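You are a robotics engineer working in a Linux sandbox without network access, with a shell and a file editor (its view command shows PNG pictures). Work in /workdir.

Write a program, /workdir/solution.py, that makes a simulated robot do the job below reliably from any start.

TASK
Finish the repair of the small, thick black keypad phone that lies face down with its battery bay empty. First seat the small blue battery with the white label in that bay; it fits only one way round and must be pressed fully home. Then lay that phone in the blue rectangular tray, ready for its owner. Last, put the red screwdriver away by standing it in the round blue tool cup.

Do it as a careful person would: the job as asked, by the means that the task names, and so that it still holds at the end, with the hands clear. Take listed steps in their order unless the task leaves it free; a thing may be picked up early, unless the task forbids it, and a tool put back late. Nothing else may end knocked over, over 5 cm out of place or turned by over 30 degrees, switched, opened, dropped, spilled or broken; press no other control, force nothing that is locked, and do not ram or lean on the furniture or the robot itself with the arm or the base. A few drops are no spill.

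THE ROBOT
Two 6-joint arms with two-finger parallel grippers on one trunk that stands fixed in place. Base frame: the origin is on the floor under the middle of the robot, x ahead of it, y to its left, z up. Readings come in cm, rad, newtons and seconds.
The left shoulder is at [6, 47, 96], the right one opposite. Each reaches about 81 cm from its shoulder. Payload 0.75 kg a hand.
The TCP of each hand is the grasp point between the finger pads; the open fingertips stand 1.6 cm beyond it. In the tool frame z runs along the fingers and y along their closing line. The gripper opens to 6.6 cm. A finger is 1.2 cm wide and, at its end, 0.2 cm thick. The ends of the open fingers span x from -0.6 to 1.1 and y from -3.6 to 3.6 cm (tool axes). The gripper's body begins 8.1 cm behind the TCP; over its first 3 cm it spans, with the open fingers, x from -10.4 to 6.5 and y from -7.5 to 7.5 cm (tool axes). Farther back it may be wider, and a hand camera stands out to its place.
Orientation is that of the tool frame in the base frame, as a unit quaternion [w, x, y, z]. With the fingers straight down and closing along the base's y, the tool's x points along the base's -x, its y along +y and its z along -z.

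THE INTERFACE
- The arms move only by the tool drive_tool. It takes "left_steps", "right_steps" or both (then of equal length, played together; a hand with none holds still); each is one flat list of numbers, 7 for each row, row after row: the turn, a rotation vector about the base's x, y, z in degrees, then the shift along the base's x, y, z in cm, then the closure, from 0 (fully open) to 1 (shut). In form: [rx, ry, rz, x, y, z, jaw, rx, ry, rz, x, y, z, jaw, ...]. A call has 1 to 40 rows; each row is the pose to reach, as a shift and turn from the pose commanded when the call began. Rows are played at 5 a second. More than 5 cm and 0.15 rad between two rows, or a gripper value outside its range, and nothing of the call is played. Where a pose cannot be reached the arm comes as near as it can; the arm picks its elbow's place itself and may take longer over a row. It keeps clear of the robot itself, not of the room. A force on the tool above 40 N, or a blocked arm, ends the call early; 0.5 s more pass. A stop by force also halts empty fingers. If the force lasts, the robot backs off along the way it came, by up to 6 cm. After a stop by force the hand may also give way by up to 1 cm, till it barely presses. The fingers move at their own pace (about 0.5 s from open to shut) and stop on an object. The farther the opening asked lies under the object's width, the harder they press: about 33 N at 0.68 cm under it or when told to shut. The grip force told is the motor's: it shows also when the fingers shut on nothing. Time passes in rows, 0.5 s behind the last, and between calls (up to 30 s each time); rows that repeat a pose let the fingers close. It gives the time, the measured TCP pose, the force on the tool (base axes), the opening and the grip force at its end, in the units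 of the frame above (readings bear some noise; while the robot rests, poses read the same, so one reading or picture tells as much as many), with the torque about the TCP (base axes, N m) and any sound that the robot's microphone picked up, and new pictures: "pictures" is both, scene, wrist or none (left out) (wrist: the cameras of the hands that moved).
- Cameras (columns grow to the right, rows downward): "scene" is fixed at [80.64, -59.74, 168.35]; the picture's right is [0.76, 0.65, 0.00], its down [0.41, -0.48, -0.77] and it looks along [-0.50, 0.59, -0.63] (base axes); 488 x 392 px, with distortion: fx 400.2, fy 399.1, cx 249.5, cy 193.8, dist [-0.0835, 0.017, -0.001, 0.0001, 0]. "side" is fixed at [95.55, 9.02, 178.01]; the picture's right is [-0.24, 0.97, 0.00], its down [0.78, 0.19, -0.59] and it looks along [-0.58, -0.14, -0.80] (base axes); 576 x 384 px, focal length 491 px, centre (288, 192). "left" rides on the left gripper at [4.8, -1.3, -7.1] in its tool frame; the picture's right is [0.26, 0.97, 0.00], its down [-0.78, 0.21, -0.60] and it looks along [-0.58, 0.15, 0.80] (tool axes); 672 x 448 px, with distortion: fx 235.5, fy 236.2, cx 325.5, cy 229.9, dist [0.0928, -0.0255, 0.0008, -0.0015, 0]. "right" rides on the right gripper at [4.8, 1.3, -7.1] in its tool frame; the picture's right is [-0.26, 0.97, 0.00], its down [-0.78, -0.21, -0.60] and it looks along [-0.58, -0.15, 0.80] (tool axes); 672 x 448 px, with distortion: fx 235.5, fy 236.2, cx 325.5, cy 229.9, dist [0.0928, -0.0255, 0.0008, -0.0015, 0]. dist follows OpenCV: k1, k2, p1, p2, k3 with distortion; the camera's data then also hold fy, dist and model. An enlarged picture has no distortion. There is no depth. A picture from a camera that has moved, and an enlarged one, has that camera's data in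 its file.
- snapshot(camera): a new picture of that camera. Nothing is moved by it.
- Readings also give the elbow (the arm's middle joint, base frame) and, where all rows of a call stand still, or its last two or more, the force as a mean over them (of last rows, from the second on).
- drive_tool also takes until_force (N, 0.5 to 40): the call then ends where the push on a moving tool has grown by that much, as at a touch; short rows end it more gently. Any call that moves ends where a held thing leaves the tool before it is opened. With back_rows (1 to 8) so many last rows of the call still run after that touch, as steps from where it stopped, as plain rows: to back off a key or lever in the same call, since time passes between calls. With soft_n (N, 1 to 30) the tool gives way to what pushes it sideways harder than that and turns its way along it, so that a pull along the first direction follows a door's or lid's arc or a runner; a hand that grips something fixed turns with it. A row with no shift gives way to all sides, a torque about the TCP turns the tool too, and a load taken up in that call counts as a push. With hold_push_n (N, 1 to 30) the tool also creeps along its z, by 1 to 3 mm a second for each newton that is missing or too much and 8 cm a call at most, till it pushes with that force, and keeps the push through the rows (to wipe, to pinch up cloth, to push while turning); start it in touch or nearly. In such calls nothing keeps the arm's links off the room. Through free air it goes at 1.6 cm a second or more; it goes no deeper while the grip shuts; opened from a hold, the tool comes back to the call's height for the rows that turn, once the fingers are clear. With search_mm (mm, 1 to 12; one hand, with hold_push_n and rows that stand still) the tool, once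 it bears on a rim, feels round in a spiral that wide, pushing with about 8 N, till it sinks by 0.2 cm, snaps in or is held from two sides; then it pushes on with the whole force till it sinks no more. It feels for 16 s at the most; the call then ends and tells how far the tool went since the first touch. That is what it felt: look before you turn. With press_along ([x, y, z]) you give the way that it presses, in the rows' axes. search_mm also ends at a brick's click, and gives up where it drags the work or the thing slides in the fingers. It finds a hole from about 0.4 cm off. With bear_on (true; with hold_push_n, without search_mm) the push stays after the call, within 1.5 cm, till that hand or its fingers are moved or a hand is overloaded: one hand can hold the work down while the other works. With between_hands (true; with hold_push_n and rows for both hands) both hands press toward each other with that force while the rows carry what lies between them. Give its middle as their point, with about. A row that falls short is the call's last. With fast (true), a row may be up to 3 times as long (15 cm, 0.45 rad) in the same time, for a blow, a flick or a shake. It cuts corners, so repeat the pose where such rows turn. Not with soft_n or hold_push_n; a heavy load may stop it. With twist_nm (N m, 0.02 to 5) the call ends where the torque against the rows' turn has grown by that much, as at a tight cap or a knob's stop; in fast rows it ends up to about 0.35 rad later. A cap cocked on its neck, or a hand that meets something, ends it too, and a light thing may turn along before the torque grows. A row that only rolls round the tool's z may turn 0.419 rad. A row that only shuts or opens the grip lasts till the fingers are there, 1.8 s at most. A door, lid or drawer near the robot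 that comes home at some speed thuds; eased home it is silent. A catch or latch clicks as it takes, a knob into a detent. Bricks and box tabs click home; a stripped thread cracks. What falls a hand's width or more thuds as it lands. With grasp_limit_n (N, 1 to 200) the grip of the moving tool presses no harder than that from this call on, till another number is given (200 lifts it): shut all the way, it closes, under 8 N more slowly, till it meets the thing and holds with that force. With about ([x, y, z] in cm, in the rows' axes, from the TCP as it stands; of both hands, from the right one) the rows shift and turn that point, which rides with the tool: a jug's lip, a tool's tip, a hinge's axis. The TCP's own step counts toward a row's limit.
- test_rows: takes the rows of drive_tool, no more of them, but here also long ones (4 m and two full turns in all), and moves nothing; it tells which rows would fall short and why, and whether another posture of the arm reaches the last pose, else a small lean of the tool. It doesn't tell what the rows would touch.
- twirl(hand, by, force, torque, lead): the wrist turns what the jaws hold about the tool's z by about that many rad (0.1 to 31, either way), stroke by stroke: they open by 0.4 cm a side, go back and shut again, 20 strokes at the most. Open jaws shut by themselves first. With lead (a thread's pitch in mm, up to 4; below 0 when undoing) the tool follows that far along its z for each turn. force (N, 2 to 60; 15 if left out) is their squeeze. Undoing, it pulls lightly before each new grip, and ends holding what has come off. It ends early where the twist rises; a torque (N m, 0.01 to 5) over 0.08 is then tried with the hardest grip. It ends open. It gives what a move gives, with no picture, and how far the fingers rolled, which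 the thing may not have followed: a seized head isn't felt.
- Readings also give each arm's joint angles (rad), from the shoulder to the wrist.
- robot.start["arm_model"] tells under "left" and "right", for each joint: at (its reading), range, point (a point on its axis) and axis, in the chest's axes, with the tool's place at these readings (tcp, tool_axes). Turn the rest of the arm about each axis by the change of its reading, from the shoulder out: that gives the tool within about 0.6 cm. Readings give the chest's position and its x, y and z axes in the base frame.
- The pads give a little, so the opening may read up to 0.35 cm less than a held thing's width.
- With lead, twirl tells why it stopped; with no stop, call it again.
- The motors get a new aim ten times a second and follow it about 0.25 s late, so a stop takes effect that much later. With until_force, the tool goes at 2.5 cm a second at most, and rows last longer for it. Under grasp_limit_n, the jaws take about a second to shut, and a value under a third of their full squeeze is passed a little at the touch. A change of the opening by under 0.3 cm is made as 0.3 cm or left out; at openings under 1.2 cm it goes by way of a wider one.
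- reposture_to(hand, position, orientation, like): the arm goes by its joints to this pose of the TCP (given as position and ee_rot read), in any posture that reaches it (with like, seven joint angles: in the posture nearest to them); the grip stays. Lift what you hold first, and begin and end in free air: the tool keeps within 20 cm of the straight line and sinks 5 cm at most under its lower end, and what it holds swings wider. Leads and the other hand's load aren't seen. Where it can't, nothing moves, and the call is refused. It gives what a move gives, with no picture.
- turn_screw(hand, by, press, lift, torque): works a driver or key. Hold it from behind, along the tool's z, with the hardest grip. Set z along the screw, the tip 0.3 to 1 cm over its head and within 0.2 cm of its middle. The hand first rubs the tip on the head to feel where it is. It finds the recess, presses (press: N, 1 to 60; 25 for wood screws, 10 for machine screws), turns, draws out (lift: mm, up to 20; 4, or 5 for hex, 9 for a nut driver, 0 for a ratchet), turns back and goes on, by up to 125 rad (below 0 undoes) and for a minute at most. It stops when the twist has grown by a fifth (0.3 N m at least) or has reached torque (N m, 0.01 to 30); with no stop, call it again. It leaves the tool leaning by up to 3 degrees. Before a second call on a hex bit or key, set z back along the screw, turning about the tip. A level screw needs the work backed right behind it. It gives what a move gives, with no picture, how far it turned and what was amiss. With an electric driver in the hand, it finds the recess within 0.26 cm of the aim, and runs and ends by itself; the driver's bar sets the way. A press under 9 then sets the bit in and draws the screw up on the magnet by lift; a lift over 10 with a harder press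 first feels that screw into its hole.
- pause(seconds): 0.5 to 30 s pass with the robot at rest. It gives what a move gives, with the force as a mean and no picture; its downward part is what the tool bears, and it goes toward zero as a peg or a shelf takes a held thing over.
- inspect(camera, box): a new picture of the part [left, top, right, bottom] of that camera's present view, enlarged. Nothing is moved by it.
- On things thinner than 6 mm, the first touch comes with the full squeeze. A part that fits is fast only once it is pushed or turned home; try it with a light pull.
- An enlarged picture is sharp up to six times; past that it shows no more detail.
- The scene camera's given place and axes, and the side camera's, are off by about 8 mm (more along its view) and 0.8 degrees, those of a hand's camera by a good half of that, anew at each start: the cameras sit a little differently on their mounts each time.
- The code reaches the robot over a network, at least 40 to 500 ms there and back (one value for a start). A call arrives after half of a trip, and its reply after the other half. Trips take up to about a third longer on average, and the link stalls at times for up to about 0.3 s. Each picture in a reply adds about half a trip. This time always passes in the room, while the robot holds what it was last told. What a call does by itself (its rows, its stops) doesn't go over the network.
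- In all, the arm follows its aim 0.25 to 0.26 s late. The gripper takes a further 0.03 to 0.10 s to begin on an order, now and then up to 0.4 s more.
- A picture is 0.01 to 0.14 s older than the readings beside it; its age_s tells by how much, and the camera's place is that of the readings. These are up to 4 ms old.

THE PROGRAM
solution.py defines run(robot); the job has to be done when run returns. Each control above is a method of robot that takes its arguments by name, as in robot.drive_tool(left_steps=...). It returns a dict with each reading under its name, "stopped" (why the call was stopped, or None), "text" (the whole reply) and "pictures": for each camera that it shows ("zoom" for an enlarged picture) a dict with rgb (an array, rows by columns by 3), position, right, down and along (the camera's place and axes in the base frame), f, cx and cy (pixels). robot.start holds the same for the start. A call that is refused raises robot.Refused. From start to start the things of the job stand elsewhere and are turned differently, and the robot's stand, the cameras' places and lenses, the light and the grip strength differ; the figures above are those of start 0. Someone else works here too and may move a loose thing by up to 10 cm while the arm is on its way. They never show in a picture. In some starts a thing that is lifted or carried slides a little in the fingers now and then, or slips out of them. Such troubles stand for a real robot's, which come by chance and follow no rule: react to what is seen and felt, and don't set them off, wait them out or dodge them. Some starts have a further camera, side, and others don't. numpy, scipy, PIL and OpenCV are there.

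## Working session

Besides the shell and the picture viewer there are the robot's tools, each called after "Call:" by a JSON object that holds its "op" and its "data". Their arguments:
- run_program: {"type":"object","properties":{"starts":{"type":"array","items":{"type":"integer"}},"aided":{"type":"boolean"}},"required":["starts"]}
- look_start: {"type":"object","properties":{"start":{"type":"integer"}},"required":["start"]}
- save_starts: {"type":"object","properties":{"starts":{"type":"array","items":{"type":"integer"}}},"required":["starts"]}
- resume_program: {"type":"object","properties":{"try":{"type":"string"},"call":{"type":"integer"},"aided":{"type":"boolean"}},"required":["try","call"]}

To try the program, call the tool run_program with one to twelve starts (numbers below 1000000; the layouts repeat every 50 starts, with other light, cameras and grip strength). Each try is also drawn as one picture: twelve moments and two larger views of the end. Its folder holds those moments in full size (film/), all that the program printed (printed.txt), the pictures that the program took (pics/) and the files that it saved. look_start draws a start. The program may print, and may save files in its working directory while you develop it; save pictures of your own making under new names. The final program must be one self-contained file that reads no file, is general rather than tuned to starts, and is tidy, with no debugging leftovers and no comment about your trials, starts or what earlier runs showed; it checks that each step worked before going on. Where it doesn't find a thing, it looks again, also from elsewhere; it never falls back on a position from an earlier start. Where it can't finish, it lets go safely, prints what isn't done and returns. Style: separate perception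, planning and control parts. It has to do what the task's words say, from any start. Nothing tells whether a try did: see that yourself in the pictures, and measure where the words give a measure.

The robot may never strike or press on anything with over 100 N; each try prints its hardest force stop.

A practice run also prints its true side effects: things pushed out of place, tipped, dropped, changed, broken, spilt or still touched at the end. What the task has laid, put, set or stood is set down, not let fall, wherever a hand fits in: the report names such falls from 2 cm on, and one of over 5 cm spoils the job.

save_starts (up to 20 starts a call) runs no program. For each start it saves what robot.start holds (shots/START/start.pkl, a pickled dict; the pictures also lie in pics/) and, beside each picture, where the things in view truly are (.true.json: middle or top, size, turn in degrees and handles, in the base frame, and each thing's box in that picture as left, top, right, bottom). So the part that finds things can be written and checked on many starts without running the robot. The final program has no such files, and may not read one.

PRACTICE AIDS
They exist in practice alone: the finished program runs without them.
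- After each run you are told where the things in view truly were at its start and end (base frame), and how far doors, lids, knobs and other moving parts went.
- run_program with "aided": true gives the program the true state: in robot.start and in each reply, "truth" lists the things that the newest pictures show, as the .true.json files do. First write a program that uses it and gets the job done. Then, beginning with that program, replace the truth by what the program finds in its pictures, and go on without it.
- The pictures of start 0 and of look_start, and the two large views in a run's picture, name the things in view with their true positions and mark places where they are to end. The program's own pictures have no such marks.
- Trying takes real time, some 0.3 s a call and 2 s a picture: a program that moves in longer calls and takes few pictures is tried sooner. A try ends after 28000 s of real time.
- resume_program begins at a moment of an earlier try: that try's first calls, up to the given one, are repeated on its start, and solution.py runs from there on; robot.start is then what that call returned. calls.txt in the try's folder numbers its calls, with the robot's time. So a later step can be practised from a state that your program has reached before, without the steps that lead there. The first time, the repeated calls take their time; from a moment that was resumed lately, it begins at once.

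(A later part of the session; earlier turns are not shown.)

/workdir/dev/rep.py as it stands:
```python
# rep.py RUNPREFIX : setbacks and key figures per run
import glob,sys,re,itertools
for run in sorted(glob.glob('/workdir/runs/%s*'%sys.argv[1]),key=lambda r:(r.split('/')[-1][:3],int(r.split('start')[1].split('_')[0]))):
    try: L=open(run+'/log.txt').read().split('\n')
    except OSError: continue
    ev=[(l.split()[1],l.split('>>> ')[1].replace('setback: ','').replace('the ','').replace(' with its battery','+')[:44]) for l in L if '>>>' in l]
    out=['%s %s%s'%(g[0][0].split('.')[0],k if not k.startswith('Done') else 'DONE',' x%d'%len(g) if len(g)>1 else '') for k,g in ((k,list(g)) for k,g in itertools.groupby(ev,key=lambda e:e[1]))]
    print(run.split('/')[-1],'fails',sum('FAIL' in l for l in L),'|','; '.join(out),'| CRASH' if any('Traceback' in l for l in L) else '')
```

Call:
{"op": "run_program", "data": {"starts": [101,104,109,121,131,136,140,147,198,113,126,150], "aided": true}}

```text
start 101: the program ran to its end; ended at 1185 s after 730 calls; force stops 0; side effects: none; picture: runs/027_start101/film.png
truly, at the start (base frame, cm): keypad phone middle [42.2, -19.6, 90.7], turned 91.0 degrees; blue parts tray middle [42.1, 5.9, 91.7], turned -30.0 degrees; red screwdriver middle [43.9, -9.8, 90.5], turned 73.0 degrees; blue tool cup middle [66.1, -7.5, 94.3], turned -90.0 degrees; swivel cap middle [49.4, -11.5, 90.6], turned to -0.0 degrees (shut 0.0, open 360.0); blue battery middle [49.0, -33.0, 90.3], turned -90.0 degrees; phone battery middle [64.2, -22.1, 90.7], turned -36.0 degrees
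truly, at the end (base frame, cm): keypad phone middle [44.7, 14.5, 91.1], turned 149.0 degrees; blue parts tray middle [44.8, 14.5, 91.7], turned -31.0 degrees; red screwdriver middle [66.1, -7.0, 94.9], turned 89.0 degrees; blue tool cup middle [66.1, -7.5, 94.3], turned -90.0 degrees; blue battery middle [45.5, 15.8, 91.5], turned 149.0 degrees
truly, parts that move: swivel cap turns from 0 (shut) to 360 (open) degrees: -0 at the start, -0.1 to 19.7 on the way, -0 at the end; power button slides from 0 (shut) to 1 (open) mm: -0 at the start, -0 to -0 on the way, -0 at the end; left board screw turns from 0 (shut) to 1080 (open) degrees: 0 at the start, 0 to 0 on the way, 0 at the end; right board screw turns from 0 (shut) to 1080 (open) degrees: 0 at the start, 0 to 0 on the way, 0 at the end; SIM tray slides from 0 (shut) to 22 (open) mm: 0 at the start, 0 to 0 on the way, 0 at the end; swivel cap turns from 0 (shut) to 360 (open) degrees: -0 at the start, -0 to -0 on the way, -0 at the end; swivel cap turns from 0 (shut) to 360 (open) degrees: 0 at the start, 0 to 0 on the way, 0 at the end; tweezers leg turns from 0 (shut) to 3 (open) degrees: 3 at the start, 3 to 3 on the way, 3 at the end
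Done: the battery is home, the phone lies in the tray and the screwdriver stands in the cup.

start 104: the program ran to its end; ended at 302 s after 195 calls; force stops 0; side effects: none; picture: runs/027_start104/film.png
truly, at the start (base frame, cm): keypad phone middle [30.7, -8.0, 90.7], turned -39.0 degrees; blue parts tray middle [32.2, 16.8, 91.7], turned 83.0 degrees; red screwdriver middle [49.1, 7.2, 90.5], turned 122.0 degrees; blue tool cup middle [61.1, 7.5, 94.3], turned -90.0 degrees; swivel cap middle [54.0, 10.3, 90.6], turned to -0.0 degrees (shut 0.0, open 360.0); blue battery middle [44.0, -18.0, 90.3], turned -90.0 degrees; old screen middle [61.1, -36.5, 90.1], turned -91.0 degrees; white glue tube middle [62.0, -36.1, 91.4], turned -78.0 degrees; torch box lid middle [67.6, -46.6, 95.3], turned to -0.0 degrees (shut 0.0, open 105.0); silver middle frame middle [54.6, 31.2, 90.3], turned -2.0 degrees; head torch middle [67.5, -46.8, 92.3], turned -84.0 degrees; plum 6.5 inch screen guard middle [60.0, -26.4, 90.0], turned -77.0 degrees; clear torch box middle [67.6, -46.7, 92.3], turned -84.0 degrees
truly, at the end (base frame, cm): keypad phone middle [32.3, 17.0, 91.1], turned -97.0 degrees; blue parts tray middle [32.2, 16.8, 91.7], turned 83.0 degrees; red screwdriver middle [61.0, 7.5, 94.9], turned 115.0 degrees; blue tool cup middle [60.9, 7.5, 94.3], turned -90.0 degrees; blue battery middle [30.8, 17.2, 91.5], turned -97.0 degrees; silver middle frame middle [54.6, 31.2, 90.3], turned -2.0 degrees; old screen middle [61.1, -36.5, 90.1], turned -91.0 degrees; white glue tube middle [62.0, -36.1, 91.4], turned -78.0 degrees; plum 6.5 inch screen guard middle [60.0, -26.4, 90.0], turned -77.0 degrees
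truly, parts that move: swivel cap turns from 0 (shut) to 360 (open) degrees: -0 at the start, -0 to -0 on the way, -0 at the end; torch box lid turns from 0 (shut) to 105 (open) degrees: -0 at the start, -0 to -0 on the way, -0 at the end; power button slides from 0 (shut) to 1 (open) mm: -0 at the start, -0 to -0 on the way, -0 at the end; swivel cap turns from 0 (shut) to 360 (open) degrees: -0 at the start, -0 to -0 on the way, -0 at the end; swivel cap turns from 0 (shut) to 360 (open) degrees: 0 at the start, 0 to 0 on the way, 0 at the end; left board screw turns from 0 (shut) to 1080 (open) degrees: 0 at the start, 0 to 0 on the way, 0 at the end; tweezers leg turns from 0 (shut) to 3 (open) degrees: 3 at the start, 3 to 3 on the way, 3 at the end; swivel cap turns from 0 (shut) to 360 (open) degrees: 2.6 at the start, 2.6 to 2.6 on the way, 2.6 at the end
Done: the battery is home, the phone lies in the tray and the screwdriver stands in the cup.

start 109: the program ran to its end; ended at 321 s after 211 calls; force stops 0; side effects: none; picture: runs/027_start109/film.png
truly, at the start (base frame, cm): keypad phone middle [41.2, -3.2, 90.7], turned -15.0 degrees; blue parts tray middle [39.4, 24.7, 91.7], turned -164.0 degrees; red screwdriver middle [49.3, 9.8, 90.5], turned 3.0 degrees; blue tool cup middle [58.0, 14.6, 94.3], turned 45.0 degrees; swivel cap middle [49.6, 4.0, 90.6], turned to -0.0 degrees (shut 0.0, open 360.0); silver middle frame middle [59.6, 31.2, 90.3], turned -2.0 degrees; blue battery middle [49.0, -18.0, 90.3], turned -90.0 degrees
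truly, at the end (base frame, cm): keypad phone middle [39.3, 24.8, 91.1], turned 15.0 degrees; blue parts tray middle [39.4, 24.7, 91.7], turned -164.0 degrees; red screwdriver middle [59.0, 12.2, 96.0], turned 47.0 degrees; blue tool cup middle [58.0, 14.6, 94.3], turned 45.0 degrees; blue battery middle [39.7, 23.3, 91.5], turned 15.0 degrees; silver middle frame middle [59.6, 31.2, 90.3], turned -2.0 degrees
truly, parts that move: swivel cap turns from 0 (shut) to 360 (open) degrees: -0 at the start, -0 to 1 on the way, 1 at the end; power button slides from 0 (shut) to 1 (open) mm: -0 at the start, -0 to -0 on the way, -0 at the end; swivel cap turns from 0 (shut) to 360 (open) degrees: -0 at the start, -0 to -0 on the way, -0 at the end; swivel cap turns from 0 (shut) to 360 (open) degrees: 0 at the start, 0 to 0 on the way, 0 at the end; tweezers leg turns from 0 (shut) to 3 (open) degrees: 3 at the start, 3 to 3 on the way, 3 at the end; swivel cap turns from 0 (shut) to 360 (open) degrees: -3.3 at the start, -3.3 to -3.3 on the way, -3.3 at the end; swivel cap turns from 0 (shut) to 360 (open) degrees: -0 at the start, -2 to -0 on the way, -2 at the end; swivel cap turns from 0 (shut) to 360 (open) degrees: -2.4 at the start, -2.4 to -2.4 on the way, -2.4 at the end
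Done: the battery is home, the phone lies in the tray and the screwdriver stands in the cup.

start 121: the program ran to its end; ended at 441 s after 295 calls; force stops 0; side effects: none; picture: runs/027_start121/film.png
truly, at the start (base frame, cm): keypad phone middle [36.2, -11.6, 90.7], turned -145.0 degrees; blue parts tray middle [38.3, 18.7, 91.7], turned -80.0 degrees; red screwdriver middle [43.1, 6.3, 90.5], turned 128.0 degrees; blue tool cup middle [66.1, 7.5, 94.3], turned -90.0 degrees; swivel cap middle [47.6, 9.8, 90.6], turned to -0.0 degrees (shut 0.0, open 360.0); blue battery middle [49.0, -18.0, 90.3], turned -90.0 degrees
truly, at the end (base frame, cm): keypad phone middle [38.2, 18.8, 91.1], turned -80.0 degrees; blue parts tray middle [38.3, 18.7, 91.7], turned -79.0 degrees; red screwdriver middle [66.3, 7.7, 94.9], turned 92.0 degrees; blue tool cup middle [66.2, 7.4, 94.3], turned -90.0 degrees; blue battery middle [36.7, 18.5, 91.5], turned -80.0 degrees; silver middle frame middle [59.6, 31.2, 90.3], turned -2.0 degrees
truly, parts that move: swivel cap turns from 0 (shut) to 360 (open) degrees: -0 at the start, -0 to -0 on the way, 0 at the end; swivel cap turns from 0 (shut) to 360 (open) degrees: -0 at the start, -0 to 1.2 on the way, 1.2 at the end; swivel cap turns from 0 (shut) to 360 (open) degrees: 0 at the start, 0 to 0 on the way, 0 at the end; power button slides from 0 (shut) to 1 (open) mm: -0 at the start, -0 to -0 on the way, -0 at the end; tweezers leg turns from 0 (shut) to 3 (open) degrees: 3 at the start, 3 to 3 on the way, 3 at the end; swivel cap turns from 0 (shut) to 360 (open) degrees: 2.6 at the start, 2.6 to 2.6 on the way, 2.6 at the end; swivel cap turns from 0 (shut) to 360 (open) degrees: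 2.6 at the start, 2.6 to 2.6 on the way, 2.6 at the end; swivel cap turns from 0 (shut) to 360 (open) degrees: 2.6 at the start, 2.6 to 2.6 on the way, 2.6 at the end
Done: the battery is home, the phone lies in the tray and the screwdriver stands in the cup.

start 131: the program ran to its end; ended at 336 s after 194 calls; force stops 0; side effects: none; picture: runs/027_start131/film.png
truly, at the start (base frame, cm): keypad phone middle [35.6, -0.1, 90.7], turned 66.0 degrees; blue parts tray middle [42.1, 15.4, 91.7], turned 178.0 degrees; red screwdriver middle [54.2, 7.2, 90.5], turned -83.0 degrees; blue tool cup middle [66.1, 7.5, 94.3], turned -90.0 degrees; swivel cap middle [48.4, 6.4, 90.6], turned to -0.0 degrees (shut 0.0, open 360.0); blue battery middle [49.0, -18.0, 90.3], turned -90.0 degrees
truly, at the end (base frame, cm): keypad phone middle [42.2, 15.3, 91.1], turned -1.0 degrees; blue parts tray middle [42.1, 15.4, 91.7], turned 178.0 degrees; red screwdriver middle [65.1, 9.2, 95.7], turned 51.0 degrees; blue tool cup middle [66.0, 7.5, 94.3], turned -90.0 degrees; blue battery middle [42.1, 13.7, 91.5], turned -1.0 degrees; silver middle frame middle [59.6, 31.2, 90.3], turned -2.0 degrees
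truly, parts that move: swivel cap turns from 0 (shut) to 360 (open) degrees: -0 at the start, -1.7 to -0 on the way, -1.7 at the end; swivel cap turns from 0 (shut) to 360 (open) degrees: -0 at the start, -0 to -0 on the way, -0 at the end; tweezers leg turns from 0 (shut) to 3 (open) degrees: 3 at the start, 3 to 3 on the way, 3 at the end; swivel cap turns from 0 (shut) to 360 (open) degrees: 0 at the start, 0 to 0 on the way, 0 at the end; power button slides from 0 (shut) to 1 (open) mm: -0 at the start, -0 to -0 on the way, -0 at the end; left board screw turns from 0 (shut) to 1080 (open) degrees: 0 at the start, 0 to 0 on the way, 0 at the end; right board screw turns from 0 (shut) to 1080 (open) degrees: 0 at the start, 0 to 0 on the way, 0 at the end; swivel cap turns from 0 (shut) to 360 (open) degrees: -0 at the start, -0 to -0 on the way, -0 at the end
Done: the battery is home, the phone lies in the tray and the screwdriver stands in the cup.

start 136: the program ran to its end; ended at 466 s after 261 calls; force stops 0; side effects: none; picture: runs/027_start136/film.png
truly, at the start (base frame, cm): keypad phone middle [45.5, -7.5, 90.7], turned 38.0 degrees; blue parts tray middle [48.8, 24.6, 91.7], turned -1.0 degrees; red screwdriver middle [37.5, 5.8, 90.5], turned -16.0 degrees; blue tool cup middle [66.1, 7.5, 94.3], turned -90.0 degrees; swivel cap middle [35.9, 0.3, 90.6], turned to -0.0 degrees (shut 0.0, open 360.0); blue battery middle [49.0, -18.0, 90.3], turned -90.0 degrees
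truly, at the end (base frame, cm): keypad phone middle [48.7, 24.6, 91.1], turned 179.0 degrees; blue parts tray middle [48.7, 24.6, 91.7], turned -1.0 degrees; red screwdriver middle [66.0, 7.3, 94.9], turned -136.0 degrees; blue tool cup middle [66.1, 7.5, 94.3], turned -90.0 degrees; blue battery middle [48.7, 26.1, 91.5], turned 179.0 degrees; silver middle frame middle [59.6, 31.2, 90.3], turned -2.0 degrees
truly, parts that move: swivel cap turns from 0 (shut) to 360 (open) degrees: -0 at the start, -0 to -0 on the way, -0 at the end; power button slides from 0 (shut) to 1 (open) mm: -0 at the start, -0 to -0 on the way, -0 at the end; swivel cap turns from 0 (shut) to 360 (open) degrees: -0 at the start, -0 to -0 on the way, -0 at the end; swivel cap turns from 0 (shut) to 360 (open) degrees: 0 at the start, 0 to 0 on the way, 0 at the end; tweezers leg turns from 0 (shut) to 3 (open) degrees: 3 at the start, 3 to 3 on the way, 3 at the end; SIM tray slides from 0 (shut) to 22 (open) mm: 0 at the start, 0 to 0 on the way, 0 at the end; left board screw turns from 0 (shut) to 1080 (open) degrees: 0 at the start, 0 to 0 on the way, 0 at the end; swivel cap turns from 0 (shut) to 360 (open) degrees: -0.3 at the start, -0.3 to -0.3 on the way, -0.3 at the end
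Done: the battery is home, the phone lies in the tray and the screwdriver stands in the cup.

start 140: the program ran to its end; ended at 506 s after 241 calls; force stops 0; side effects: none; picture: runs/027_start140/film.png
truly, at the start (base frame, cm): keypad phone middle [47.9, 0.8, 90.7], turned 61.0 degrees; blue parts tray middle [40.4, 22.4, 91.7], turned -38.0 degrees; red screwdriver middle [54.3, 16.3, 90.5], turned -18.0 degrees; blue tool cup middle [67.4, 7.9, 94.3], turned 5.0 degrees; blue battery middle [49.0, -18.0, 90.3], turned -90.0 degrees; swivel cap middle [52.5, 10.8, 90.6], turned to -0.0 degrees (shut 0.0, open 360.0); silver middle frame middle [59.6, 31.2, 90.3], turned -2.0 degrees
truly, at the end (base frame, cm): keypad phone middle [40.4, 22.3, 91.1], turned -38.0 degrees; blue parts tray middle [40.4, 22.4, 91.7], turned -38.0 degrees; red screwdriver middle [67.1, 8.0, 94.9], turned -31.0 degrees; blue tool cup middle [67.4, 7.9, 94.3], turned 5.0 degrees; blue battery middle [39.5, 21.1, 91.5], turned -38.0 degrees; silver middle frame middle [59.6, 31.2, 90.3], turned -2.0 degrees
truly, parts that move: swivel cap turns from 0 (shut) to 360 (open) degrees: -0 at the start, -0 to -0 on the way, 0 at the end; swivel cap turns from 0 (shut) to 360 (open) degrees: -0 at the start, -0 to -0 on the way, -0 at the end; tweezers leg turns from 0 (shut) to 3 (open) degrees: 3 at the start, 3 to 3 on the way, 3 at the end; swivel cap turns from 0 (shut) to 360 (open) degrees: 0 at the start, 0 to 0 on the way, 0 at the end; left board screw turns from 0 (shut) to 1080 (open) degrees: 0 at the start, 0 to 0 on the way, 0 at the end; power button slides from 0 (shut) to 1 (open) mm: -0 at the start, -0 to -0 on the way, -0 at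 the end; swivel cap turns from 0 (shut) to 360 (open) degrees: -4.7 at the start, -4.7 to -4.7 on the way, -4.7 at the end; swivel cap turns from 0 (shut) to 360 (open) degrees: -4.1 at the start, -4.1 to -4.1 on the way, -4.1 at the end
Done: the battery is home, the phone lies in the tray and the screwdriver stands in the cup.

start 147: the program ran to its end; ended at 270 s after 176 calls; force stops 0; side effects: none; picture: runs/027_start147/film.png
truly, at the start (base frame, cm): keypad phone middle [46.9, 4.4, 90.7], turned 140.0 degrees; blue parts tray middle [38.9, 23.3, 91.7], turned -88.0 degrees; red screwdriver middle [36.4, 11.4, 90.5], turned 152.0 degrees; blue tool cup middle [59.0, 19.2, 94.3], turned 162.0 degrees; swivel cap middle [39.1, 16.5, 90.6], turned to -0.0 degrees (shut 0.0, open 360.0); silver middle frame middle [59.6, 36.2, 90.3], turned -2.0 degrees
truly, at the end (base frame, cm): keypad phone middle [38.8, 23.2, 91.1], turned -89.0 degrees; blue parts tray middle [38.9, 23.3, 91.7], turned -88.0 degrees; red screwdriver middle [61.1, 19.2, 95.8], turned 109.0 degrees; blue tool cup middle [59.0, 19.2, 94.3], turned 162.0 degrees; blue battery middle [37.3, 23.2, 91.5], turned -89.0 degrees; silver middle frame middle [59.6, 36.2, 90.3], turned -2.0 degrees
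truly, parts that move: swivel cap turns from 0 (shut) to 360 (open) degrees: -0 at the start, -0 to -0 on the way, -0 at the end; swivel cap turns from 0 (shut) to 360 (open) degrees: -0 at the start, -0 to -0 on the way, -0 at the end; swivel cap turns from 0 (shut) to 360 (open) degrees: 0 at the start, 0 to 0 on the way, 0 at the end; tweezers leg turns from 0 (shut) to 3 (open) degrees: 3 at the start, 3 to 3 on the way, 3 at the end; power button slides from 0 (shut) to 1 (open) mm: -0 at the start, -0 to -0 on the way, -0 at the end; left board screw turns from 0 (shut) to 1080 (open) degrees: 0 at the start, 0 to 0 on the way, 0 at the end; right board screw turns from 0 (shut) to 1080 (open) degrees: 0 at the start, 0 to 0 on the way, 0 at the end; swivel cap turns from 0 (shut) to 360 (open) degrees: -2.7 at the start, -2.7 to -2.7 on the way, -2.7 at the end
Done: the battery is home, the phone lies in the tray and the screwdriver stands in the cup.

start 198: the program ran to its end; ended at 305 s after 162 calls; force stops 0; side effects: none; picture: runs/027_start198/film.png
truly, at the start (base frame, cm): keypad phone middle [35.2, -10.5, 90.7], turned 89.0 degrees; blue parts tray middle [35.7, 27.0, 91.7], turned 158.0 degrees; red screwdriver middle [48.2, 6.0, 90.5], turned -172.0 degrees; blue tool cup middle [59.0, 7.6, 94.3], turned 2.0 degrees; blue battery middle [44.0, -18.0, 90.3], turned -90.0 degrees; swivel cap middle [47.4, 11.8, 90.6], turned to -0.0 degrees (shut 0.0, open 360.0); phone battery middle [59.2, -7.1, 90.7], turned -36.0 degrees; opened phone middle [59.9, -6.1, 90.8], turned -36.0 degrees; red work mat top [61.3, -17.3, 90.3], turned -90.0 degrees; silver middle frame middle [54.6, 31.2, 90.3], turned -2.0 degrees
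truly, at the end (base frame, cm): keypad phone middle [35.7, 27.0, 91.1], turned -22.0 degrees; blue parts tray middle [35.7, 27.0, 91.7], turned 158.0 degrees; red screwdriver middle [60.9, 7.6, 95.7], turned 107.0 degrees; blue tool cup middle [59.0, 7.6, 94.3], turned 2.0 degrees; blue battery middle [35.1, 25.6, 91.5], turned -22.0 degrees; silver middle frame middle [54.6, 31.2, 90.3], turned -2.0 degrees; old screen middle [61.1, -36.5, 90.1], turned -91.0 degrees; white glue tube middle [62.0, -36.2, 91.4], turned -78.0 degrees; plum 6.5 inch screen guard middle [60.0, -26.4, 90.0], turned -77.0 degrees
truly, parts that move: swivel cap turns from 0 (shut) to 360 (open) degrees: -0 at the start, -0 to -0 on the way, -0 at the end; power button slides from 0 (shut) to 1 (open) mm: -0 at the start, -0 to -0 on the way, -0 at the end; swivel cap turns from 0 (shut) to 360 (open) degrees: -0 at the start, -0 to -0 on the way, -0 at the end; swivel cap turns from 0 (shut) to 360 (open) degrees: 0 at the start, 0 to 0 on the way, 0 at the end; left board screw turns from 0 (shut) to 1080 (open) degrees: 0 at the start, 0 to 0 on the way, 0 at the end; right board screw turns from 0 (shut) to 1080 (open) degrees: 0 at the start, 0 to 0 on the way, 0 at the end; tweezers leg turns from 0 (shut) to 3 (open) degrees: 3 at the start, 3 to 3 on the way, 3 at the end; swivel cap turns from 0 (shut) to 360 (open) degrees: 1.5 at the start, 1.5 to 1.5 on the way, 1.5 at the end
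Done: the battery is home, the phone lies in the tray and the screwdriver stands in the cup.

start 113: the program ran to its end; ended at 276 s after 176 calls; force stops 0; side effects: none; picture: runs/027_start113/film.png
truly, at the start (base frame, cm): keypad phone middle [45.4, -4.4, 90.7], turned 101.0 degrees; blue parts tray middle [43.5, 28.8, 91.7], turned 5.0 degrees; red screwdriver middle [45.6, 18.6, 90.5], turned 88.0 degrees; blue tool cup middle [64.3, 8.3, 94.3], turned -91.0 degrees; swivel cap middle [51.4, 18.4, 90.6], turned to -0.0 degrees (shut 0.0, open 360.0); silver middle frame middle [59.6, 31.2, 90.3], turned -2.0 degrees; blue battery middle [49.0, -18.0, 90.3], turned -90.0 degrees
truly, at the end (base frame, cm): keypad phone middle [43.5, 28.8, 91.1], turned -175.0 degrees; blue parts tray middle [43.5, 28.8, 91.7], turned 5.0 degrees; red screwdriver middle [64.4, 8.1, 94.9], turned 69.0 degrees; blue tool cup middle [64.4, 8.3, 94.3], turned -91.0 degrees; blue battery middle [43.4, 30.3, 91.5], turned -175.0 degrees; silver middle frame middle [59.6, 31.2, 90.3], turned -2.0 degrees
truly, parts that move: swivel cap turns from 0 (shut) to 360 (open) degrees: -0 at the start, -0 to -0 on the way, -0 at the end; swivel cap turns from 0 (shut) to 360 (open) degrees: -0 at the start, -0 to 1.7 on the way, 1.7 at the end; swivel cap turns from 0 (shut) to 360 (open) degrees: 0 at the start, 0 to 0 on the way, 0 at the end; tweezers leg turns from 0 (shut) to 3 (open) degrees: 3 at the start, 3 to 3 on the way, 3 at the end; SIM tray slides from 0 (shut) to 22 (open) mm: 0 at the start, 0 to 0 on the way, 0 at the end; left board screw turns from 0 (shut) to 1080 (open) degrees: 0 at the start, 0 to 0 on the way, 0 at the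 end; power button slides from 0 (shut) to 1 (open) mm: -0 at the start, -0 to -0 on the way, -0 at the end; swivel cap turns from 0 (shut) to 360 (open) degrees: 1.7 at the start, 1.7 to 1.7 on the way, 1.7 at the end
Done: the battery is home, the phone lies in the tray and the screwdriver stands in the cup.

start 126: the program ran to its end; ended at 251 s after 165 calls; force stops 0; side effects: none; picture: runs/027_start126/film.png
truly, at the start (base frame, cm): keypad phone middle [37.6, -8.3, 90.7], turned -49.0 degrees; blue parts tray middle [43.0, 24.2, 91.7], turned -162.0 degrees; red screwdriver middle [40.4, 5.8, 90.5], turned -70.0 degrees; blue tool cup middle [61.1, 7.5, 94.3], turned -90.0 degrees; swivel cap middle [35.0, 3.8, 90.6], turned to -0.0 degrees (shut 0.0, open 360.0); blue battery middle [44.0, -18.0, 90.3], turned -90.0 degrees; old screen middle [61.1, -36.5, 90.1], turned -91.0 degrees; white glue tube middle [62.0, -36.1, 91.4], turned -78.0 degrees; torch box lid middle [67.6, -46.6, 95.3], turned to -0.0 degrees (shut 0.0, open 105.0); head torch middle [67.5, -46.8, 92.3], turned -84.0 degrees; plum 6.5 inch screen guard middle [60.0, -26.4, 90.0], turned -77.0 degrees; silver middle frame middle [54.6, 31.2, 90.3], turned -2.0 degrees; clear torch box middle [67.6, -46.7, 92.3], turned -84.0 degrees
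truly, at the end (base frame, cm): keypad phone middle [43.0, 24.1, 91.1], turned 18.0 degrees; blue parts tray middle [43.0, 24.2, 91.7], turned -162.0 degrees; red screwdriver middle [62.2, 5.2, 96.0], turned 24.0 degrees; blue tool cup middle [61.1, 7.5, 94.3], turned -90.0 degrees; blue battery middle [43.4, 22.7, 91.5], turned 18.0 degrees; silver middle frame middle [54.6, 31.2, 90.3], turned -2.0 degrees; old screen middle [61.1, -36.5, 90.1], turned -91.0 degrees; white glue tube middle [62.0, -36.1, 91.4], turned -78.0 degrees; plum 6.5 inch screen guard middle [60.0, -26.4, 90.0], turned -77.0 degrees
truly, parts that move: swivel cap turns from 0 (shut) to 360 (open) degrees: -0 at the start, -0 to -0 on the way, -0 at the end; torch box lid turns from 0 (shut) to 105 (open) degrees: -0 at the start, -0 to -0 on the way, -0 at the end; power button slides from 0 (shut) to 1 (open) mm: -0 at the start, -0 to -0 on the way, -0 at the end; swivel cap turns from 0 (shut) to 360 (open) degrees: -0 at the start, -0 to -0 on the way, -0 at the end; swivel cap turns from 0 (shut) to 360 (open) degrees: 0 at the start, 0 to 0 on the way, 0 at the end; tweezers leg turns from 0 (shut) to 3 (open) degrees: 3 at the start, 3 to 3 on the way, 3 at the end; left board screw turns from 0 (shut) to 1080 (open) degrees: 0 at the start, 0 to 0 on the way, 0 at the end; right board screw turns from 0 (shut) to 1080 (open) degrees: 0 at the start, 0 to 0 on the way, 0 at the end
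Done: the battery is home, the phone lies in the tray and the screwdriver stands in the cup.

start 150: the program ran to its end; ended at 278 s after 197 calls; force stops 0; side effects: none; picture: runs/027_start150/film.png
truly, at the start (base frame, cm): keypad phone middle [35.6, -0.6, 90.7], turned -27.0 degrees; blue parts tray middle [42.2, 27.0, 91.7], turned -168.0 degrees; red screwdriver middle [50.7, 13.3, 90.5], turned -97.0 degrees; blue tool cup middle [63.6, 13.1, 94.3], turned 93.0 degrees; swivel cap middle [44.9, 14.0, 90.6], turned to -0.0 degrees (shut 0.0, open 360.0); silver middle frame middle [54.6, 36.2, 90.3], turned -2.0 degrees; torch box lid middle [67.6, -41.6, 95.3], turned to -0.0 degrees (shut 0.0, open 105.0); old screen middle [61.1, -31.5, 90.1], turned -91.0 degrees; white glue tube middle [62.0, -31.1, 91.4], turned -78.0 degrees; head torch middle [67.5, -41.8, 92.3], turned -84.0 degrees; blue battery middle [44.0, -13.0, 90.3], turned -90.0 degrees
truly, at the end (base frame, cm): keypad phone middle [42.1, 27.0, 91.1], turned 11.0 degrees; blue parts tray middle [42.2, 27.0, 91.7], turned -168.0 degrees; red screwdriver middle [63.0, 13.0, 94.9], turned 154.0 degrees; blue tool cup middle [63.6, 13.1, 94.3], turned 93.0 degrees; blue battery middle [42.4, 25.5, 91.5], turned 11.0 degrees; silver middle frame middle [54.6, 36.2, 90.3], turned -2.0 degrees; old screen middle [61.1, -31.5, 90.1], turned -91.0 degrees; white glue tube middle [62.0, -31.1, 91.4], turned -78.0 degrees
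truly, parts that move: swivel cap turns from 0 (shut) to 360 (open) degrees: -0 at the start, -0 to -0 on the way, -0 at the end; torch box lid turns from 0 (shut) to 105 (open) degrees: -0 at the start, -0 to -0 on the way, -0 at the end; right board screw turns from 0 (shut) to 1080 (open) degrees: 0 at the start, 0 to 0 on the way, 0 at the end; swivel cap turns from 0 (shut) to 360 (open) degrees: -0 at the start, -0 to -0 on the way, -0 at the end; swivel cap turns from 0 (shut) to 360 (open) degrees: 0 at the start, 0 to 0 on the way, 0 at the end; tweezers leg turns from 0 (shut) to 3 (open) degrees: 3 at the start, 3 to 3 on the way, 3 at the end; power button slides from 0 (shut) to 1 (open) mm: -0 at the start, -0 to -0 on the way, -0 at the end; left board screw turns from 0 (shut) to 1080 (open) degrees: 0 at the start, 0 to 0 on the way, 0 at the end
Done: the battery is home, the phone lies in the tray and the screwdriver stands in the cup.
```

```bash
cd /workdir/dev; mkdir -p bak/src_027; cp ../src/*.py bak/src_027/; python rep.py 027; cat t_cup.py; cat lg.sh
```

```text
027_start101 fails 19 | 150 tray has moved; 289 no grip brings screwdriver there x5; 665 cup cannot be seen from near; 705 no grip brings screwdriver there x5; 1106 cup cannot be seen from near; 1184 DONE 
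027_start104 fails 1 | 25 phone has moved; 301 DONE 
027_start109 fails 0 | 205 screwdriver slipped out of fingers; 320 DONE 
027_start113 fails 5 | 275 DONE 
027_start121 fails 4 | 251 no grip brings screwdriver there; 346 cup cannot be seen from near; 355 screwdriver has moved; 375 screwdriver slipped out of fingers; 440 DONE 
027_start126 fails 0 | 250 DONE 
027_start131 fails 2 | 234 screwdriver has moved; 335 DONE 
027_start136 fails 6 | 314 cup cannot be seen from near; 326 screwdriver has moved; 367 no grip brings screwdriver there; 464 DONE 
027_start140 fails 6 | 41 phone has moved; 409 cup cannot be seen from near; 503 DONE 
027_start147 fails 3 | 270 DONE 
027_start150 fails 0 | 116 phone+ slipped out of fingers; 205 screwdriver has shifted in fingers; 277 DONE 
027_start198 fails 1 | 303 DONE 
from lib import *
for run in sorted(glob.glob('/workdir/runs/%s_*'%sys.argv[1])):
    fs=sorted(glob.glob(run+'/v*.pkl')); 
    red=[i for i,f in enumerate(fs) if '_red' in f]
    if not red: continue
    helds=[i for i,f in enumerate(fs) if '_held' in f and i<red[-1]]
    i=helds[-1]; v,it=loadv(fs[i]); T=v.truth
    cups=[loadv(f) for f in fs[:i] if '_Cup' in f and 'FAIL' not in f]; cups=[c for c in cups if c[0].eye[2]<150]
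    if not cups: continue
    cup=cups[-1][1][0][1]; s=it[0][1]
    if 'red screwdriver' not in T: continue
    ts=np.array(T['red screwdriver']['centre']); tc=np.array(T['blue tool cup']['centre'])
    mid=apply(s,[0,-0.6,0])
    last=[os.path.basename(f)[5:-4] for f in fs[i+1:i+2]]
    v2,it2=loadv(fs[i+1]); t2=np.array(v2.truth['red screwdriver']['centre'])
    print(os.path.basename(run),'believed',(mid-cup[:3,3]),'true',ts-tc+[0,0,4.25],'err %.1f'%np.linalg.norm((mid-cup[:3,3]-(ts-tc))[:2]),last,'then',t2-tc+[0,0,4.25])
#!/bin/sh
# lg.sh RUN from to [all]
if [ -n "$4" ]; then P='zzzz'; else P='settle\|lean\|viewpoint\|slide\|watch \[\]'; fi
grep -v "$P" /workdir/runs/$1/log.txt | awk -v a=$2 -v b=$3 '$2>=a && $2<=b' | sed 's/(the readings are.*//; s/; the commanded.*//; s/  */ /g; s/ with its battery/+/g' | cut -c1-170
```

```bash
cd /workdir/dev; python t_cup.py '027_*' 2>&1 | tail -40
```

```text
(no output)
```

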